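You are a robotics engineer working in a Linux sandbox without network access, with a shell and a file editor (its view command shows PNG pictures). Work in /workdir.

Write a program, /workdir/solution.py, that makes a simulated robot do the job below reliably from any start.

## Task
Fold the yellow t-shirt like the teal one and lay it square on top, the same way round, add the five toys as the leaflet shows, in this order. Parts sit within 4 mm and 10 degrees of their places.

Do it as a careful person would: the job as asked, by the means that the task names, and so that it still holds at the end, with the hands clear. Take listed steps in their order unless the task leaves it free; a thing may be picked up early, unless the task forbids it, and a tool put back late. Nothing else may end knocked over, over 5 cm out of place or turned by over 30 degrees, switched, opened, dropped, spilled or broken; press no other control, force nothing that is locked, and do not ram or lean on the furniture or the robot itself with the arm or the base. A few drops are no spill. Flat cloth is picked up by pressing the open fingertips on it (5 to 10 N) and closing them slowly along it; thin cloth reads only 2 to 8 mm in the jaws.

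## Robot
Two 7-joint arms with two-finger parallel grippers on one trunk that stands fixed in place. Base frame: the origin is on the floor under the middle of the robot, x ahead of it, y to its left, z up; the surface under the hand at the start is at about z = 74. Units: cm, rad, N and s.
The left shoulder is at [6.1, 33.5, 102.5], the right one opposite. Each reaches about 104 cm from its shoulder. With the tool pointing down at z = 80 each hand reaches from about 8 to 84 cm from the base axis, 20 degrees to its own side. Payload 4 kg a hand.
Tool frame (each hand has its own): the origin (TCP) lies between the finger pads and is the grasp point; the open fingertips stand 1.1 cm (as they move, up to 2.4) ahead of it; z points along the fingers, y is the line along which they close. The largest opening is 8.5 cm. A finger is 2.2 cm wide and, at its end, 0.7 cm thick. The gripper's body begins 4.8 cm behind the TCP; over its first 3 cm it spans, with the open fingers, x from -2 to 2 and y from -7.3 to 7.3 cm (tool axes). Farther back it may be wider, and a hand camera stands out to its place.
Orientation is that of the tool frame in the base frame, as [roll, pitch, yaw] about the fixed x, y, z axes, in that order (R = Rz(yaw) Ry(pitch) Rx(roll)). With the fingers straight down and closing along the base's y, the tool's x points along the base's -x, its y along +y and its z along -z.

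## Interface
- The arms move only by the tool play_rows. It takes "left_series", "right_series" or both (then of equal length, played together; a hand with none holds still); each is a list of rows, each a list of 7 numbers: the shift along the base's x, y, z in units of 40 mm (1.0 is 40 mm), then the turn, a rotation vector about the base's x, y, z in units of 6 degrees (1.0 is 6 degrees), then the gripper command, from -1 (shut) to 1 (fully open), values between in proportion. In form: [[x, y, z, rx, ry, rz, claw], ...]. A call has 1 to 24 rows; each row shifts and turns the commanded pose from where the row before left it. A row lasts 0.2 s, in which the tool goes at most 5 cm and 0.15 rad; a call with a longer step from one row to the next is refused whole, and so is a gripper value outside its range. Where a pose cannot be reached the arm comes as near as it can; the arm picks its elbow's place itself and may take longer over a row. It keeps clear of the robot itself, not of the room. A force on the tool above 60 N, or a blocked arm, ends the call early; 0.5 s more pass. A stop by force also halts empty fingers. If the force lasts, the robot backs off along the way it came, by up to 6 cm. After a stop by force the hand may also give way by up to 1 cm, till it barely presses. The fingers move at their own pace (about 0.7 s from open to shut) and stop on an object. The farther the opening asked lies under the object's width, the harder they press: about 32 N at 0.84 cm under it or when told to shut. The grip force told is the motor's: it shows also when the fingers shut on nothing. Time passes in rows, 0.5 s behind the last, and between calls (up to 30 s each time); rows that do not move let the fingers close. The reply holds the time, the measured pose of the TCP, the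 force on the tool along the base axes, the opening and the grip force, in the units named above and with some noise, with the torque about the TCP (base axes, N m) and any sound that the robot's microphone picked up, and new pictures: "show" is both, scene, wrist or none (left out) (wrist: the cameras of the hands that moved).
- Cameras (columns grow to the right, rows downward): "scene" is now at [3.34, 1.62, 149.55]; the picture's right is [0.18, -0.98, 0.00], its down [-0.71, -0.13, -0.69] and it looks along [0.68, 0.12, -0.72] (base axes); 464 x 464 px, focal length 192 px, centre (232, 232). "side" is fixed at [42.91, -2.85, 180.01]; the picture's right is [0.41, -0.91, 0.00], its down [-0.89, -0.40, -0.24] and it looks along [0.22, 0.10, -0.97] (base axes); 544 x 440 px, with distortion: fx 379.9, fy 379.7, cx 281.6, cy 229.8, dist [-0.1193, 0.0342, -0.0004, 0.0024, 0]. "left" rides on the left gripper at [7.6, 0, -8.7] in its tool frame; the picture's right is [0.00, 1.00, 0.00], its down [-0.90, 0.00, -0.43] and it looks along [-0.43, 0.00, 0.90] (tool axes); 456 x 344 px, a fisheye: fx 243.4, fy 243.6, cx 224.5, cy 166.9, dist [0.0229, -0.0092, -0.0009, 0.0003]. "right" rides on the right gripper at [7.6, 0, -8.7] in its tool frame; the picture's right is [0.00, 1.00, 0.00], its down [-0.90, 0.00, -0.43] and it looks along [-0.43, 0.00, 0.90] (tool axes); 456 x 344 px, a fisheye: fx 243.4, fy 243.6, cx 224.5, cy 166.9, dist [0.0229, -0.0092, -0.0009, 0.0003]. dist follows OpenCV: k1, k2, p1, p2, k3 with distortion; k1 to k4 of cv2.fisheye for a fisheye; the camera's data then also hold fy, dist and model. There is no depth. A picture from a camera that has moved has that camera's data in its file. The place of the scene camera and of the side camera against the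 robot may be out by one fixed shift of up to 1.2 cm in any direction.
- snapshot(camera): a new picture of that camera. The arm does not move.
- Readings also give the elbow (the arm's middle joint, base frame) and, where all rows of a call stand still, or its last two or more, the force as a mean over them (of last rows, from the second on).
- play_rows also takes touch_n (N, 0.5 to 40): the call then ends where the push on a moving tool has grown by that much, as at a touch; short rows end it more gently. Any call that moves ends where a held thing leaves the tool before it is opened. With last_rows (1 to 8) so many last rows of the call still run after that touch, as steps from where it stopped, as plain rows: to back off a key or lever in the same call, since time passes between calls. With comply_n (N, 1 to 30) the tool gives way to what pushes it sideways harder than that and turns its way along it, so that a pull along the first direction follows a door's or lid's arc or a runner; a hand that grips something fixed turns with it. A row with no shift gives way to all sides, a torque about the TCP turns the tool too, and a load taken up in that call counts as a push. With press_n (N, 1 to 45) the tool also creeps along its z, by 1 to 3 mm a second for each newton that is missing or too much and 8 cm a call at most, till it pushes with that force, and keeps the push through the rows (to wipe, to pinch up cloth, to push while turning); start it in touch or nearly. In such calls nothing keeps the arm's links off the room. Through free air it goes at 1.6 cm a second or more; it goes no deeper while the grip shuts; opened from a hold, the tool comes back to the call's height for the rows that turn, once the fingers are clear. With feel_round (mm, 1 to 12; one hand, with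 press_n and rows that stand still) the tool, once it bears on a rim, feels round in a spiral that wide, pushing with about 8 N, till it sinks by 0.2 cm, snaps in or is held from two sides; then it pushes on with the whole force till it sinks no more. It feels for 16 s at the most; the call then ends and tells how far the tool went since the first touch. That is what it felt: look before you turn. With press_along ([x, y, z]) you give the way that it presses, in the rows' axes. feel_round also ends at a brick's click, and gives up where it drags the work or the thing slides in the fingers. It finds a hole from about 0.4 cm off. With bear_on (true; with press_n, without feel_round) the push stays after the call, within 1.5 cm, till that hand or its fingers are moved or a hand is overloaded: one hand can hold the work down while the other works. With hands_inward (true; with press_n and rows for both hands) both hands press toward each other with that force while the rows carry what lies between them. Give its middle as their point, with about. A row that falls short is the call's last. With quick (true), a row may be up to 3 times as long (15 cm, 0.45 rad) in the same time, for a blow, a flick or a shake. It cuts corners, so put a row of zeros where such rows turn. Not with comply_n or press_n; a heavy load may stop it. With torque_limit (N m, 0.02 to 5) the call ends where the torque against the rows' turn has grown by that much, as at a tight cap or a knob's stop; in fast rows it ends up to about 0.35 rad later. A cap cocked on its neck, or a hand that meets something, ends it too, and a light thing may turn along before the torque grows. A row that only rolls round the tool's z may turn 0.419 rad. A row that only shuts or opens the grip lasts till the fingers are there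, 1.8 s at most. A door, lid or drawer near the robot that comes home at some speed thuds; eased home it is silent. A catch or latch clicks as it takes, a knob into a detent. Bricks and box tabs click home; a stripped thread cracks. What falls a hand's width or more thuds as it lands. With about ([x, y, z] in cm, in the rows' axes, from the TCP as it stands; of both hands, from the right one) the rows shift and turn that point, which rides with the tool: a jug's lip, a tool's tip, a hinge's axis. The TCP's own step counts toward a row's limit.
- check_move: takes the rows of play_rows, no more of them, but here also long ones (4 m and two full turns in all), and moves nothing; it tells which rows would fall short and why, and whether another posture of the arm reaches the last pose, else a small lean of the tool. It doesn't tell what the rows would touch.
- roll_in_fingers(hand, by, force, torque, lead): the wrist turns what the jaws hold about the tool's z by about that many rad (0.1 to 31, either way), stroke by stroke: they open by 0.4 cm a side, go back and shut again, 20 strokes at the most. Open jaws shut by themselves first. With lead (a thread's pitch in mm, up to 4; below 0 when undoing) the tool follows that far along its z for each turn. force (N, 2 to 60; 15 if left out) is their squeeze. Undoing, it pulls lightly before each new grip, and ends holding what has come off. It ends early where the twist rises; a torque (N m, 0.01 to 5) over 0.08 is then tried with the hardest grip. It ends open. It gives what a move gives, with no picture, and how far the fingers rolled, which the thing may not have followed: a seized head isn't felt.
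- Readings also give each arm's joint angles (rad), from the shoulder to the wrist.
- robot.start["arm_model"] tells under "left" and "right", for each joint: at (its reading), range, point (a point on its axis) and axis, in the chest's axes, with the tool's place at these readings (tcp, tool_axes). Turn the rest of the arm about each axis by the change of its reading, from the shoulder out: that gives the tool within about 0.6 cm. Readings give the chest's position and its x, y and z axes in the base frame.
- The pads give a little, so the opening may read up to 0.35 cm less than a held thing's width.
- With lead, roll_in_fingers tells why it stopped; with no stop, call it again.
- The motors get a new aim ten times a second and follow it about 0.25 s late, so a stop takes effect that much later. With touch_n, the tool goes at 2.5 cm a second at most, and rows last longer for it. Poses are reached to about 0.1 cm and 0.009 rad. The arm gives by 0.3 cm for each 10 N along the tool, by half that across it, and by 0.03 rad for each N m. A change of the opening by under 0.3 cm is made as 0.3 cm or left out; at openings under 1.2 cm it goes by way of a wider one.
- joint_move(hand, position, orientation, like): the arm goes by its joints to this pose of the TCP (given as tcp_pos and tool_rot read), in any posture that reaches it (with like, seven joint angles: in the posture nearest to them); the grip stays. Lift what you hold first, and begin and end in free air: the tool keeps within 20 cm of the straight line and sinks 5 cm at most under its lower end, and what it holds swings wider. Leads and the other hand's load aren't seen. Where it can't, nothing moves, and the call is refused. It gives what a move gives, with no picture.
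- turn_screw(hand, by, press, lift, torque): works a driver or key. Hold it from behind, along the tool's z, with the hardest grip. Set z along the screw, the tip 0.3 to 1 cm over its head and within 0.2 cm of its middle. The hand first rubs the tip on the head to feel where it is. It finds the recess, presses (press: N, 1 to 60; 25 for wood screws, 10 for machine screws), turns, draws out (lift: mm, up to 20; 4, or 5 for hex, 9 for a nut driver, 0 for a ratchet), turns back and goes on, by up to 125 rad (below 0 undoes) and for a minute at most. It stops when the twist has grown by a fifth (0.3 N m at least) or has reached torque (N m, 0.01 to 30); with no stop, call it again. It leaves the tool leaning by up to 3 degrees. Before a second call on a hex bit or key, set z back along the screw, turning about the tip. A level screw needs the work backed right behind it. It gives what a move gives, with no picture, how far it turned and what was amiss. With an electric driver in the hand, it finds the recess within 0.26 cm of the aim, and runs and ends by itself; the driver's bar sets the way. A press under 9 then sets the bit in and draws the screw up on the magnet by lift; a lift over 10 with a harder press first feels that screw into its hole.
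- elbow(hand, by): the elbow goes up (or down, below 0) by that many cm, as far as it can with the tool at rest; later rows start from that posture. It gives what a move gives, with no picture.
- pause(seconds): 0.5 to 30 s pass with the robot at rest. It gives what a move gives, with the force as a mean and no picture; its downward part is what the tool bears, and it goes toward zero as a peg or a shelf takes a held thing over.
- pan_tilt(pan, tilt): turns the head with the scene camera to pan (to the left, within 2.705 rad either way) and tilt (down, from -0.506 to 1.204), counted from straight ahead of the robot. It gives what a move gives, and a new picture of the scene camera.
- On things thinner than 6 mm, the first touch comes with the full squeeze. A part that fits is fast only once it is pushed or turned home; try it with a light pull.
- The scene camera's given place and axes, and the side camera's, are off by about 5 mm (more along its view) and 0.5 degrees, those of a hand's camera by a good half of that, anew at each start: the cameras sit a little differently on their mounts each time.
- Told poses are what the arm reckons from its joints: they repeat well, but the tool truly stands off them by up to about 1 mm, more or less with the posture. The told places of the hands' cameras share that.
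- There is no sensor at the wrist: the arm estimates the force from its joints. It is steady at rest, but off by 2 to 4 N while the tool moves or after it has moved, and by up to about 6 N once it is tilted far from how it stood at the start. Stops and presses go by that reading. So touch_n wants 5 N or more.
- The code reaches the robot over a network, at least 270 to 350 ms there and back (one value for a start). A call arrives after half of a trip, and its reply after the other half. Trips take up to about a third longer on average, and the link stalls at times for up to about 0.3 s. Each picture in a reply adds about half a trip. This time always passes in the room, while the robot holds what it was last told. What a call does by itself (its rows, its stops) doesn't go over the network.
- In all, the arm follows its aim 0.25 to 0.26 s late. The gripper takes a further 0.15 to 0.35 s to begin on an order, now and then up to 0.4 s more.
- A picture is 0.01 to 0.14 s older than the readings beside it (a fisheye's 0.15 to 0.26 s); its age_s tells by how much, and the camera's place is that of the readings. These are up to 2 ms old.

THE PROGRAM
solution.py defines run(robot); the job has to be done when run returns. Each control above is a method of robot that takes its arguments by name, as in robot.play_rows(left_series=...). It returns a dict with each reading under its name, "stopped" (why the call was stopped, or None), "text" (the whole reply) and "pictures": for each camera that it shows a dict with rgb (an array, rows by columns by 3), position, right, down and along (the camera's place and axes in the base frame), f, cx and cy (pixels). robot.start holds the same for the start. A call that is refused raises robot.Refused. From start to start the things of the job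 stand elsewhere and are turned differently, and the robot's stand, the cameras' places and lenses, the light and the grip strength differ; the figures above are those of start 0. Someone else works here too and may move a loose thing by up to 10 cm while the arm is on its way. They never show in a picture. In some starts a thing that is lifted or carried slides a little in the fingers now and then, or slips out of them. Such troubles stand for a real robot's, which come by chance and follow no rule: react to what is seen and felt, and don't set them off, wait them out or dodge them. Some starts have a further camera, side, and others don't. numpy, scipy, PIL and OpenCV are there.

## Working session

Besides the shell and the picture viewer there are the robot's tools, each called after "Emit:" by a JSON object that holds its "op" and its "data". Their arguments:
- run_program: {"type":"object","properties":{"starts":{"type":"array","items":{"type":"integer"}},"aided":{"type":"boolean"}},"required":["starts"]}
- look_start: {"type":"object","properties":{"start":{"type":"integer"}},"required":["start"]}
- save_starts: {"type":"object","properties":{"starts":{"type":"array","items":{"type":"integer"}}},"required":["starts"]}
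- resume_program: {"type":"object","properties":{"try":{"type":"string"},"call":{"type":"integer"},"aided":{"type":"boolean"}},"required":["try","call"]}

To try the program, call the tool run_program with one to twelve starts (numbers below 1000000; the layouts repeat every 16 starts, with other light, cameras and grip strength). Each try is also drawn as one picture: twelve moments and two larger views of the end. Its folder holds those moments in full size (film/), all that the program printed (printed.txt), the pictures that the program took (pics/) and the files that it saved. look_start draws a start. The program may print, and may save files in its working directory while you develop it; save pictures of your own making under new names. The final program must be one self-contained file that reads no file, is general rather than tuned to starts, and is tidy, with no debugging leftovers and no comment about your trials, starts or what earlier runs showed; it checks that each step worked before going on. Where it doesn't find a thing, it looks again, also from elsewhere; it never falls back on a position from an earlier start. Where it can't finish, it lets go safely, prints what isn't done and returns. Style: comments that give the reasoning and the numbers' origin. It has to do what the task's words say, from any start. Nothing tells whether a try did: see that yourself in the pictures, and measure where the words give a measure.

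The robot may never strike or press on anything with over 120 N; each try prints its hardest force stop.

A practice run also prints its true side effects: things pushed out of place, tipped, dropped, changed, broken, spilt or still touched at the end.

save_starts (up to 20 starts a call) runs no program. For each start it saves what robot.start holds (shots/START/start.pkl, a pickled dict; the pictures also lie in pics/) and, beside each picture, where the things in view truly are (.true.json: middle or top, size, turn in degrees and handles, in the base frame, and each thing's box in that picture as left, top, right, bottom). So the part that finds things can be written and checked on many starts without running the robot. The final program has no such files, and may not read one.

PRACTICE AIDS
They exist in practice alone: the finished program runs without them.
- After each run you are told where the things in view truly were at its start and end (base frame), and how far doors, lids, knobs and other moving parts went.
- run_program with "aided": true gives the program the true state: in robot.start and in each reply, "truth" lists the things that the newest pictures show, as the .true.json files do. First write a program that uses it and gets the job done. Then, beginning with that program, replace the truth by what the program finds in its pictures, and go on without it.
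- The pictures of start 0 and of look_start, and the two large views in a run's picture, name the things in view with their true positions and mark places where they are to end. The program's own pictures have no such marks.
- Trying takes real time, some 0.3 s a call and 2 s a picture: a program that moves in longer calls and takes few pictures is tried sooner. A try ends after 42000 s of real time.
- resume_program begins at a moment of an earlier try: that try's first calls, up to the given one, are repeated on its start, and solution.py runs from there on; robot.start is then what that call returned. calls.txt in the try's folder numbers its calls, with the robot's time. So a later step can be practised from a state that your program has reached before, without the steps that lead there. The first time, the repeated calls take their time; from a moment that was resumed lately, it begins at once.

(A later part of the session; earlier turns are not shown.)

```bash
cd /workdir; cat dev/src/c_fold.py
```

```text
# ---------------------------------------------------------------- folding

# The shirt lies on its front but must end front up. Three lifts with both hands do that:
#   flip:  take it by its right side and lay it over to the left; it comes to lie front up on its own left flap;
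#   tuck:  take it on the other fold line, let that flap hang and lay the shirt down on it;
#   drape: take the strip by its middle, so that it hangs folded, and lay it on the pile.
# The first two are done on the "bench": a frame on the table left of the tray, with the hem near u = 0.

STRIP = 16.4            # its width; narrower than the pile, as it spreads by up to 3 when doubled
FOLD_LINE = 8.9         # from the neck's middle; the fold comes out 0.7 inside the pinch
TAUT = 42.5             # from hem to neck when the shirt is pulled just straight
ONE_SHEET, TWO_SHEETS, FOUR_SHEETS = 0.12, 0.26, 0.55      # least readings of the jaws; one sheet reads 0.19
TRIES = 4
Grip = namedtuple('Grip', 'goal gap least aside')       # aside: the shift to fresh cloth if it reads under least


def pinch(arms, grips, seen):
    """Pinches the cloth with a Grip per hand. False, with open hands above it, if it had moved or was not caught."""
    def above(h):
        return {hand: Goal(grip.goal.at + h * UP, grip.goal.turn, grip.gap) for hand, grip in grips.items()}

    def pressed(gaps, rows):
        # Rows that only change the grip wait for the fingers; a trace of a shift keeps them to their 0.2 s.
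        # The full 10 N that cloth allows are needed to gather the lower sheets too.
        arms.attempt({**{hand: Goal(arms.at(hand) - 0.06 * UP, None, gap) for hand, gap in gaps.items()}, 'rows': rows},
                     {**{hand: Goal(arms.at(hand) - 0.04 * UP) for hand in gaps}, 'rows': 2},
                     press_n=10, press_along=[0, 0, -1])

    def gather(gaps):
        pressed(gaps, 1)
        pressed(dict.fromkeys(gaps, 0), 8)
        if arms.now['stopped']:     # cloth that gives way between the closing fingers ends the call like a dropped thing
            pressed(dict.fromkeys(gaps, 0), 3)
        info(arms, 'shut')  # DEV

    def lift(hands):
        # The press has left the commanded pose under the true one, so this comes out short.
        arms.attempt({hand: Goal(arms.at(hand) + 2.5 * UP) for hand in hands}, step=0.7)

    # One hand after the other: where the right arm has to pass under the left one, the left must be there first.
    for hand in HANDS:
        arms.move({hand: above(10)[hand]})
    arms.move(above(4))
    if has_moved(seen, [arms.picture(hand, 'hover') for hand in HANDS]):
        arms.move(above(10))
        return False
    arms.move(above(0.5), step=2)
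    wide = {hand: grip.gap for hand, grip in grips.items()}
    gather(wide)
    # A pinch that missed a sheet would pull the sheets apart. Opening on the table spreads its ridge again.
    thin = {hand: grip.gap for hand, grip in grips.items() if arms.opening(hand) < grip.least}
    if thin:
        pressed(thin, 5)
        lift(thin)
        arms.move(*({hand: Goal(above(h)[hand].at + grips[hand].aside, None, thin[hand] + 0.5) for hand in thin}
                    for h in (2.5, 0.5)), step=2)
        gather(dict.fromkeys(thin))
    caught = min(map(arms.opening, HANDS)) >= ONE_SHEET
    if not caught:
        pressed(wide, 5)
    lift(HANDS)
    if not caught:
        arms.move(above(10), step=2)
    return caught


def let_go(arms, way, gap=3.0):
    """Opens a little and draws the fingers off along the cloth, which spreads the pinched ridge again."""
    ends = {hand: arms.at(hand) for hand in HANDS}
    info(arms, 'laid')  # DEV
    arms.move({**{hand: Goal(gap=gap) for hand in HANDS}, 'rows': 2},
              {**{hand: Goal(ends[hand] + way) for hand in HANDS}, 'rows': 3},
              {hand: Goal(ends[hand] + way + 7 * UP) for hand in HANDS})


def look_at_bench(arms, bench, middle):
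    """A picture from the left hand, 42 cm over a point of the bench, with the right hand out of its view."""
    arms.move({'right': Goal(bench(2, -16, 20), tool(70, 50))})
    arms.move({'left': arms.viewpoint('left', bench(*middle), 42)})
    return arms.picture('left', 'bench')


def left_goal(at, heading, lean=20):
    """The left hand works at the far end of the shirt, where it may have to lean more to reach."""
    return Goal(at, tool(heading, least_lean('left', at, heading, lean)))


def flip(arms, shirt, bench):
    """Lays the flat shirt front up on the bench, with the first flap folded under it."""
    for _ in range(TRIES):
        picture = look_at_bench(arms, bench, bench.local(shirt(21, 0))[:2])
        shirt, fit = find_flat_shirt([picture], shirt)
        log('flat', shirt.origin, shirt.yaw, fit)  # DEV
        if fit < 0.6:
            continue
        # Sleeve and hem corner, each far enough inside for both open fingertips to land on cloth. So near
        # to a seam, the upper sheet brings the lower one along.
        grips = {'left': Grip(left_goal(shirt(33, -22.3), shirt.yaw), 4.0, ONE_SHEET, shirt.axes @ [-1.5, 0.5, 0]),
                 'right': Grip(Goal(shirt(3.3, -15.3), tool(shirt.yaw + 90, 50)), 4.5, ONE_SHEET, shirt.axes @ [0.3, 0.8, 0])}
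        if pinch(arms, grips, cloth_points(picture)):
            break
    else:
        raise Failed('the flat shirt could not be picked up')

    sleeve, hem = arms.at('left'), arms.at('right')
    # The hands come 1.2 nearer to each other: a taut line between them would leave a ridge across the shirt.
    sleeve_u, hem_u = shirt.local(sleeve)[0] - 0.7, shirt.local(hem)[0] + 0.5

    def both(hem_vh, sleeve_vh, lean, heading):
        return {'left': left_goal(bench(sleeve_u, *sleeve_vh), bench.yaw, lean),
                'right': Goal(bench(hem_u, *hem_vh), tool(bench.yaw + heading, 55))}

    # Drawn to the right and up, the shirt hangs with just its left flap on the table. The sleeve's pinch is 7
    # farther from the fold than the hem's, so its way is that much higher and longer.
    arms.move({'left': Goal(sleeve + [0, -3, 8]), 'right': Goal(hem + [0, -2, 4])},
              both((-9.8, 22.7), (-9.8, 29.7), 40, 80), step=2.5)
    end = both((20.3, 1.5), (26.8, 5), 20, 75)
    # The left hand rolls over with the sleeve; kept upright, it would leave the sleeve's end curled.
    rolled = turned('x', -40) @ left_goal(end['left'].at + [0, 20, -8], 0, 25).turn
    end['left'] = end['left']._replace(turn=rolled)
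    arms.move(both((0.6, 20.7), (0.6, 27.7), 40, 80), both((17.3, 5), (18.3, 11), 30, 75), end, step=2.5)
    # A shoulder that lands edge first rolls under. Lifted taut and laid again from 3 farther out, it trails flat.
    if shoulder_is_under(arms.picture('left', 'laid'), bench):
        arms.move({'left': Goal(bench(sleeve_u + 3, 22.5, 15.5)), 'right': Goal(bench(hem_u + 3, 18.3, 6))}, step=2.5)
        arms.move(end, step=2.5)
        shoulder_is_under(arms.picture('left', 'relaid'), bench)  # DEV
    let_go(arms, bench.axes @ [0, 2.5, 0.5])


# (v, h) of the collar hand and of the hem hand from where the second fold is to lie: up and over to the right,
# till the flap hangs clear but the first fold stays down, then back low, so that the flap trails under.
TUCK_WAY = [((-1.5, 9), (-2.5, 6)), ((-6, 17.3), (-9, 12.3)), ((-17.1, 18.3), (-22, 14.8)), ((-19.5, 14.3), (-21.5, 12.3)),
            ((-12, 10.5), (-12.5, 9)), ((-5, 5.5), (-6, 4.5)), ((0, 1.5), (0.85, 1.5))]
HEM_LEAN = 48       # keeps the right arm low enough to pass under the left one


def tuck_legs(line, length, heading):
    """The way of both hands, this length apart. line: origin at the collar hand's end, u along the fold."""
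    legs = []
    for collar, hem in TUCK_WAY:
        span = np.sqrt(length ** 2 - np.sum(np.subtract(collar, hem) ** 2))
        legs.append({'left': left_goal(line(0, *collar), line.yaw),
                     'right': Goal(line(-span, *hem), tool(line.yaw + heading, HEM_LEAN))})
    return legs


def tuck(arms, bench):
    """Folds the second flap under, which leaves a strip with the collar in its middle."""
    for _ in range(TRIES):
        picture = look_at_bench(arms, bench, (19, 10))
        shape = Outline(picture, bench, (-10, 52), (-10, 42), 0.7)
        neck_u, neck_v = shape.neck
        # The shirt may lie askew, so at the hem the second fold goes by the first one.
        first = shape.side(shape.right, 3, 36)
        fold_v, hem_v = neck_v + FOLD_LINE, first(2) + STRIP
        hem_u = np.interp(hem_v, shape.v, shape.near)
        log('flipped', shape.front_up, shape.neck, hem_u, hem_v - fold_v, shape.side(shape.right, 3, 36)([2, 38]))  # DEV
        if not shape.front_up or not 35 < neck_u - hem_u < 47:
            raise Failed('the shirt did not come to lie front up')
        shoulder_u = neck_u - 2.3       # 1.8 inside the shoulder's edge on the fold line
        collar_u = min(shoulder_u, np.interp(fold_v, shape.v, shape.far) - 1.2)
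        collar, hem = bench(collar_u, fold_v), bench(hem_u + 3, hem_v)
        # Pulled taut, the fold comes out straight. It is laid level with the first fold, or the strip would be skew,
        # and 2.5 short of where it was, as the fingers draw it out again when they leave.
        slack = np.clip(TAUT - (neck_u - hem_u), 0, 5)
        slope = (fold_v - hem_v) / (collar_u - hem_u - 3)
        ends = np.interp(first(2) + 2, shape.v, shape.near), np.interp(first(38) + 2, shape.v, shape.far)
        shift = np.clip(np.mean(ends) - slope * STRIP + TAUT / 2 - 1.8 - shoulder_u, -2.5, 2.5)
        line = Frame(bench(collar_u + shift, fold_v - 2.5), bench.yaw + np.degrees(slope))
        # Jaws that close across the fold line pinch a ridge along it, so the least heading in reach is best.
        for heading in range(15, 76, 10):
            places = {'left': left_goal(collar, bench.yaw), 'right': Goal(hem, tool(bench.yaw + heading, HEM_LEAN))}
            higher = {hand: goal._replace(at=goal.at + 10 * UP) for hand, goal in places.items()}
            legs = tuck_legs(line, np.linalg.norm(collar - hem) + slack, heading)
            if arms.can(higher, places, *legs[1:4], legs[-1]):
                break
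        log('heading', heading, 'slack', slack, 'shift', shift)  # DEV
        grips = {'left': Grip(places['left'], 4.0, ONE_SHEET, bench.axes @ [-1.5, 0, 0]),
                 'right': Grip(places['right'], 4.7, TWO_SHEETS, bench.axes @ [2.5, 0, 0])}
        if pinch(arms, grips, cloth_points(picture)):
            break
    else:
        raise Failed('the half-folded shirt could not be picked up')
    legs = tuck_legs(line, np.linalg.norm(arms.at('left') - arms.at('right')) + slack, heading)
    arms.move(*legs[:3], step=2.5)
    arms.move(*legs[3:], step=2)
    let_go(arms, bench.axes @ [0, 3, 0.5])


def look_at_pile(arms, pile):
    """The exact frame of the teal shirt, by the right hand's camera."""
    for shift in ((0, 0), (-4, 4), (4, -4)):
        arms.swing('right', arms.viewpoint('right', pile(*shift, PILE_TOP), 34, heading=20, lean=28))
        arms.move({'right': Goal(gap=OPEN), 'rows': 2})
        found, fit = find_pile([arms.picture('right', 'pile')], pile)
        log('pile', found.origin, found.yaw, fit); truth('folded teal t-shirt')  # DEV
        if fit > 0.55:
            return found
    raise Failed('the teal shirt is not to be seen')


INWARD = {'left': -90, 'right': 90}     # headings with which the hands face each other across the strip
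STRIP_LEAN = 42                         # keeps the two hands' bodies and cameras apart
TOP_HALF = 22.0                         # 0.75 more than half the strip, so that the collar's half covers the hem
SKEW = -2.5                             # of the last fold; pinched square, the collar's half swings 1 to the right


def drape(arms, bench, pile):
    """Lays the strip doubled on the pile, collar on top, and returns where the pile then was."""
    for _ in range(TRIES):
        picture = look_at_bench(arms, bench, (19, 7))
        shape = Outline(picture, bench, (-10, 52), (-12, 36), 0.9)
        neck_u = shape.neck[0]
        left, right = (shape.side(edge, neck_u - 33, neck_u - 5) for edge in (shape.left, shape.right))
        middle, fold_u = (left + right) / 2, neck_u - TOP_HALF
        strip = Frame(bench(fold_u, middle(fold_u)), bench.yaw + np.degrees(np.arctan(middle[1])))
        log('strip', shape.front_up, shape.neck, 'off', shape.neck[1] - middle(neck_u), 'yaw', strip.yaw, 'width', np.interp(neck_u - np.array([39, 33, 27, 22, 16, 10, 4]), shape.u, shape.left - shape.right))  # DEV
        pile = look_at_pile(arms, pile)
        # A good quarter of the width inside each edge the strip hangs square, and the pinch still takes the flap under it.
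        half = (left - right)(fold_u) / 2
        grips = {}
        for hand, v in (('left', half - 5.3), ('right', 4.7 - half)):
            at, heading = strip(-v * np.radians(SKEW), v), strip.yaw + SKEW + INWARD[hand]
            goal = Goal(at, tool(heading, least_lean(hand, at, heading, STRIP_LEAN)))
            grips[hand] = Grip(goal, 5.5, FOUR_SHEETS, strip.axes @ [0, -np.sign(INWARD[hand]), 0])
        if pinch(arms, grips, cloth_points(picture)):
            break
    else:
        raise Failed('the folded strip could not be picked up by all its layers')
    # Drawn 1.2 apart, the cloth between the hands hangs without pleats.
    across = {hand: strip.local(arms.at(hand))[1] - 0.6 * np.sign(INWARD[hand]) for hand in HANDS}

    def both(frame, u, h, pitch):
        turn = frame.axes @ turned('y', -pitch)
        return {hand: Goal(frame(u, across[hand], h), turn @ tool(INWARD[hand], STRIP_LEAN)) for hand in HANDS}

    # At 29 the hanging ends, 24 long, pass over the tray's wall. They land on the pile's far edge, and the hands
    # then go down on an arc round that edge to the near one.
    place = Frame(pile(0, 0.2), pile.yaw)       # the strip trails a little to the right as it comes down
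    arms.move(both(strip, 0, 29, 45), step=2.5)
    arms.move(both(place, 12, 29, 45), step=2.5)
    # Pitched fingers lay the fold down level, but near the robot the elbow cannot bend enough for that.
    for pitch in range(40, -20, -5):
        if all(wrist_distance(hand, goal.at, goal.turn) > WRIST_NEAREST for hand, goal in both(place, -13, 7, pitch).items()):
            break
    arms.move(both(place, 11.2, 24.7, 45), both(place, -2.5, 9.3, pitch), both(place, -9, 4.6, pitch), step=2)
    let_go(arms, pile.axes @ [-3.5, 0, 2.4], gap=3.5)
    return pile


def square_up(arms, pile):
    """The shoulders spread as they come down. Both hands push them in, with the fingertips just over the teal shirt."""
    def both(v, h):
        goals = {}
        for hand, heading in INWARD.items():
            side = -np.sign(heading)
            lean = least_lean(hand, pile(5, side * 10, 3), pile.yaw + heading, 22)
            goals[hand] = Goal(pile(5, side * v, h), tool(pile.yaw + heading, lean), 4.0)
        return goals

    for hand in reversed(HANDS):        # the left hand reaches over to where the right one has been
        arms.move({hand: both(13, 14)[hand]})
    # The tray's wall stands at 12.3. The fingertips' inner corners are 2 farther in than the places given.
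    arms.move(both(13, 4.5), step=2)
    arms.attempt(both(11.6, 4), both(9.7, 2.8), step=0.5)
    info(arms, 'pat'); log(arms.now['left_ft_force'], arms.now['right_ft_force'])  # DEV
    arms.move(both(11.6, 4), both(13, 5), both(13, 14), step=1.5)


def check_packet(arms, pile):
    """Measures the folded shirt against the teal one and returns in what it is not neat. Leaves the left hand parked."""
    arms.move({'left': Goal(pile(-5, 36, 25), tool(-45, 30), OPEN), 'right': arms.viewpoint('right', pile(0, 0, 5), 30, lean=28)})
    shape = Outline(arms.picture('right', 'end'), pile, (-20, 20), (-18, 18), PACKET_EDGE)
    truth('yellow t-shirt', 'end')  # DEV
    sides = shape.far, shape.left, -shape.near, -shape.right
    beyond = np.array([side.max() for side in sides]) - np.tile(PILE_SIZE / 2, 2)
    measures = {'an edge is off by': (np.abs(beyond).max(), 2.5),
                'its size is off by': (np.abs(beyond[:2] + beyond[2:]).max(), 2.5),
                'its collar is off the middle by': (abs(shape.neck[1]), 2.5),
                'a part sticks out by': (max(side.max() - np.percentile(side, 70) for side in sides), 1.5)}
    log('packet', shape.front_up, beyond, {k: round(float(v[0]), 2) for k, v in measures.items()})  # DEV
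    if not shape.front_up or beyond.max() > 4:        # that far out it would lie on the block or the tray's wall
        raise Failed('it came down in disorder')
    return [f'{what} {value:.1f} cm' for what, (value, limit) in measures.items() if value > limit]


def locate(arms):
    """Where the shirt and the pile roughly are; brings both arms into the postures that they work in."""
    pictures = [Picture(arms.robot.start['pictures'][camera]) for camera in ('scene', *HANDS)]
    # Both wrists start near the end of their last joint's range, turned the other way round.
    arms.swing('left', Goal(np.array([60, 32, 103.0]), tool(0, 25)))
    arms.swing('right', Goal(np.array([48, -12, 102.0]), tool(20, 30)))
    # If the first pictures do not show both, the hands look at the table from further places.
    for left, right in (((70, 38), (58, -8)), ((55, 50), (55, -28)), ((80, 25), (62, 5)), (None, None)):
        (shirt, shirt_fit), (pile, pile_fit) = find_flat_shirt(pictures), find_pile(pictures)
        log('locate', shirt.origin, shirt.yaw, shirt_fit, pile.origin, pile.yaw, pile_fit)  # DEV
        if shirt_fit > 0.7 and pile_fit > 0.45:
            return shirt, pile
        if left is None:
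            raise Failed('the two shirts are not to be seen')
        arms.move({hand: arms.viewpoint(hand, np.array([*at, TABLE]), 45) for hand, at in zip(HANDS, (left, right))})
        pictures = [arms.picture(camera, 'search') for camera in ('scene', *HANDS)]


def fold(arms):
    """Folds the yellow shirt onto the pile and returns the pile's frame."""
    shirt, pile = locate(arms)
    pile = look_at_pile(arms, pile)
    # The bench lies 9 clear of the tray, and no nearer to the robot than the right elbow can bend for at the hem.
    bench = Frame((max(pile.origin[0] - 17, 46.5), pile.origin[1] + 21.5))
    log('bench', bench.origin)  # DEV
    flip(arms, shirt, bench)
    tuck(arms, bench)
    pile = drape(arms, bench, pile)
    square_up(arms, pile)
    return pile
```

```bash
cd /workdir; cat dev/src/b_seecloth.py dev/src/f_run.py dev/src/z_dev.py
```

```text
# ---------------------------------------------------------------- seeing the shirts

# The flat yellow shirt from the middle of its hem: hem corner, armpit, sleeve's two corners, shoulder, neck.
SHIRT = mirrored([(0, 16.65), (26, 16.65), (24.8, 20.3), (34, 26), (40.5, 14), (43.6, 7), (45, 5.5), (43.7, 4), (43.3, 0)])
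NECK = 43.3
# The teal shirt from its middle: fold, shoulder, neck. Its top lies 2.5 over the table.
PILE = mirrored([(-10.8, 8.2), (-10, 8.9), (8.6, 9.0), (9.7, 7), (10.8, 5.3), (9.9, 3.8), (9.5, 0)])
PILE_TOP = 2.5
PILE_SIZE = np.array([22.9, 18.9])
PACKET_EDGE = 4.5       # the height at which the folded shirt on top of it is widest
TRAY = mirrored([(-14.6, 15.8), (14.6, 15.8)])
TRAY_HEIGHT = 3.6
WORKSPACE = Frame((0, 0)), (25, 115), (-65, 85)


def find_flat_shirt(pictures, near=None):
    """The frame of the flat shirt (origin: middle of the hem, u to the neck) and how much of it is seen to fit."""
    middle = np.array([NECK / 2, 0])
    if near is None:
        plan = Plan(*WORKSPACE, 0.3, 1.0)
    else:
        plan = Plan(near, (-14, 60), (-40, 40), 0.3, 0.4)
    frame, fit = plan.fit(plan.evidence(pictures, ['yellow'], ['table']), SHIRT - middle, range(-32, 33, 4))
    return Frame(frame(*-middle), frame.yaw), fit


def find_pile(pictures, near=None):
    """The frame of the teal shirt (origin: its middle, u to the neck) and how much of it is seen to fit."""
    if near is None:
        plan = Plan(*WORKSPACE, PILE_TOP - 0.5, 1.0)
    else:
        plan = Plan(near, (-26, 26), (-24, 24), PILE_TOP - 0.5, 0.25)
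    pile, fit = plan.fit(plan.evidence(pictures, ['teal'], ['pink', 'table']), PILE, range(-32, 33, 4))
    if near is not None:
        # The soft outline tells the turn to 2 degrees only; where the tray agrees, its straight walls tell it better.
        plan = Plan(pile, (-22, 22), (-26, 20), TRAY_HEIGHT, 0.25)
        tray, _ = plan.fit(plan.evidence(pictures, ['pink', 'white', 'teal'], ['table']), TRAY, range(-4, 5, 2))
        if abs(tray.yaw - pile.yaw) < 4:
            pile = Frame(pile.origin, tray.yaw)
    return pile, fit


class Outline:
    """The outline of the yellow shirt, front up and neck along u, as seen at the height h in a piece of a frame."""

    def __init__(self, picture, frame, u_range, v_range, h):
        plan = Plan(frame, u_range, v_range, h, 0.2)
        mask = largest_patch(plan.of(picture, picture.colour('yellow')) > 0.5)
        self.area = mask.sum() * plan.cell ** 2
        if self.area < 200:         # half of the finished packet
            raise Failed('the yellow shirt is not where it was laid')
        cactus = frame.local(plan.points[mask & (plan.of(picture, picture.colour('green')) > 0.5)])
        self.front_up = len(cactus) * plan.cell ** 2 > 5         # the print covers 10 to 19 square cm
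        rows, columns = mask.any(axis=1), mask.any(axis=0)
        self.u, self.v = plan.u[rows], plan.v[columns]
        self.right = plan.v[mask.argmax(axis=1)][rows]
        self.left = plan.v[::-1][mask[:, ::-1].argmax(axis=1)][rows]
        self.near = plan.u[mask.argmax(axis=0)][columns]
        self.far = plan.u[::-1][mask[::-1].argmax(axis=0)][columns]
        self.neck = self.find_neck()
        # The neck lies 11 beyond the middle of the print. If it seems much nearer, a shoulder has flopped under.
        if self.front_up and self.neck[0] - cactus[:, 0].mean() < 9.3:
            self.neck = cactus.mean(axis=0)[:2] + [11.1, 0]

    def find_neck(self):
        """The middle of the neck: where the far edge has the shape of the collar with its two points."""
        across = np.linspace(-6.6, 6.6, 67)
        collar = np.interp(np.abs(across), SHIRT[8::-1, 1][:5], SHIRT[8::-1, 0][:5]) - NECK

        def match(v):
            rest = np.interp(v + across, self.v, self.far, left=-50, right=-50) - collar
            slope, level = np.polyfit(across, rest, 1)
            return np.std(rest - slope * across) + 0.1 * abs(slope) + 0.05 * (self.far.max() - level), level, v

        return np.array(min(map(match, self.v))[1:])

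    def side(self, edge, u_from, u_to):
        """A straight line v(u) through a stretch of the left or right edge."""
        part = (self.u > u_from) & (self.u < u_to)
        if part.sum() < 10:
            raise Failed('the yellow shirt is crumpled')
        return np.poly1d(np.polyfit(self.u[part], edge[part], 1))


def shoulder_is_under(picture, bench):
    """Is the collar's left point missing? Laid flat on the bench, it is near v = 13 and beyond u = 41."""
    shape = Outline(picture, bench, (20, 52), (-6, 22), 0.7)
    log('  left point', np.interp(np.arange(11, 17, 0.2), shape.v, shape.far).max())  # DEV
    return np.interp(np.arange(11, 17, 0.2), shape.v, shape.far).max() < 40


def cloth_points(picture):
    """Points of the table, one per square cm, that lie at least 2 cm inside the yellow shirt."""
    plan = Plan(*WORKSPACE, 0.5, 1.0)
    return plan.points[ndimage.binary_erosion(largest_patch(plan.of(picture, picture.colour('yellow')) > 0.5), iterations=2)]


def has_moved(points, pictures):
    """Does bare table show where the shirt was?"""
    bare = np.zeros(len(points), bool)
    for picture in pictures:
        table, depth = picture.colour('table') > 0.5, picture.hsv[..., 1] * picture.hsv[..., 2]
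        # In bluish light the fingers take on the table's hue, but under half its depth of colour.
        table &= depth > 0.6 * np.percentile(np.append(depth[table], 0.2), 75)
        bare |= sample(np.float32(table), picture.project(points)) > 0.5
    log('  bare', int(bare.sum()), 'of', len(points))  # DEV
    return bare.sum() > 12


# ---------------------------------------------------------------- the job

def retire(arms):
    """Sets down by touch whatever the hands still hold, opens them and lifts them clear."""
    holding = [hand for hand in HANDS if arms.opening(hand) > arms.gap[hand] + 0.1]
    if holding:
        arms.attempt({hand: at_height(Goal(arms.at(hand)), TABLE + 2) for hand in holding}, step=0.5, touch_n=6)
    arms.attempt({**{hand: Goal(gap=min(arms.opening(hand) + 2, OPEN)) for hand in HANDS}, 'rows': 4},
                 {hand: over(Goal(arms.at(hand)), ABOVE + 5) for hand in HANDS}, step=2)


def run(robot):
    arms = Arms(robot)
    undone = 'the yellow shirt is not folded onto the teal one, and no toy is in'
    try:
        pile = fold(arms)
        flaws = check_packet(arms, pile)
        if flaws:
            print(f"Not done: the yellow shirt lies on the teal one, but not neatly ({'; '.join(flaws)}).")
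        else:
            print('The yellow shirt lies folded on the teal one.')
        undone = 'not all the toys are in'
        Packer(arms, pile).run()
        print('The five toys are in their holes.')
        info(arms, 'DONE')  # DEV
    except (Failed, robot.Refused) as reason:
        print(f'Not done: {undone} ({reason}).')
        info(arms, 'failed'); arms.picture('scene', 'failed')  # DEV
        retire(arms)
import pickle, time  # DEV
_T0 = time.time(); _N = [0]; TRUTH = {}  # DEV
def log(*a):  # DEV
    with open('log.txt', 'a') as f: print(*[np.round(x, 2) if isinstance(x, (float, np.ndarray, np.floating)) else x for x in a], file=f)  # DEV
def keep(reply, camera, tag):  # DEV
    _N[0] += 1; TRUTH.update({t['name']: t for t in reply.get('truth') or []})  # DEV
    pickle.dump({'pic': reply['pictures'][camera], 'truth': reply.get('truth'), 'reply': {k: ({a: b for a, b in v.items() if a not in ('pictures', 'truth')} if k == 'now' else v) for k, v in reply.items() if k != 'pictures'}}, open(f's{_N[0]:03d}_{tag}_{camera}.pkl', 'wb'))  # DEV
def info(arms, tag):  # DEV
    L = arms.now; log(tag, f"t={L['t']} real={time.time() - _T0:.0f}", *[x for h in HANDS for x in (h[0], np.round(arms.at(h), 1), L[h + '_opening'], L[h + '_grip_force'])])  # DEV
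def truth(name, tag=''):  # DEV
    if name in TRUTH: log('   TRUTH', tag, name, {k: v for k, v in TRUTH[name].items() if k not in ('name', 'box', 'corners', 'size')})  # DEV
def joints(L, series):  # DEV
    with open('joints.txt', 'a') as f: print(L['t'], len(list(series.values())[0]), *[x for h in HANDS if h + '_series' in series for x in (h[0], np.round(L[h + '_tcp_pos'], 1).tolist(), np.round(L[h + '_joint angles'], 2).tolist(), np.round(L[h + '_elbow']).tolist(), L[h + '_ft_force'])], L['stopped'] or '', file=f)  # DEV
def sabotage(*a): return False  # DEV
```

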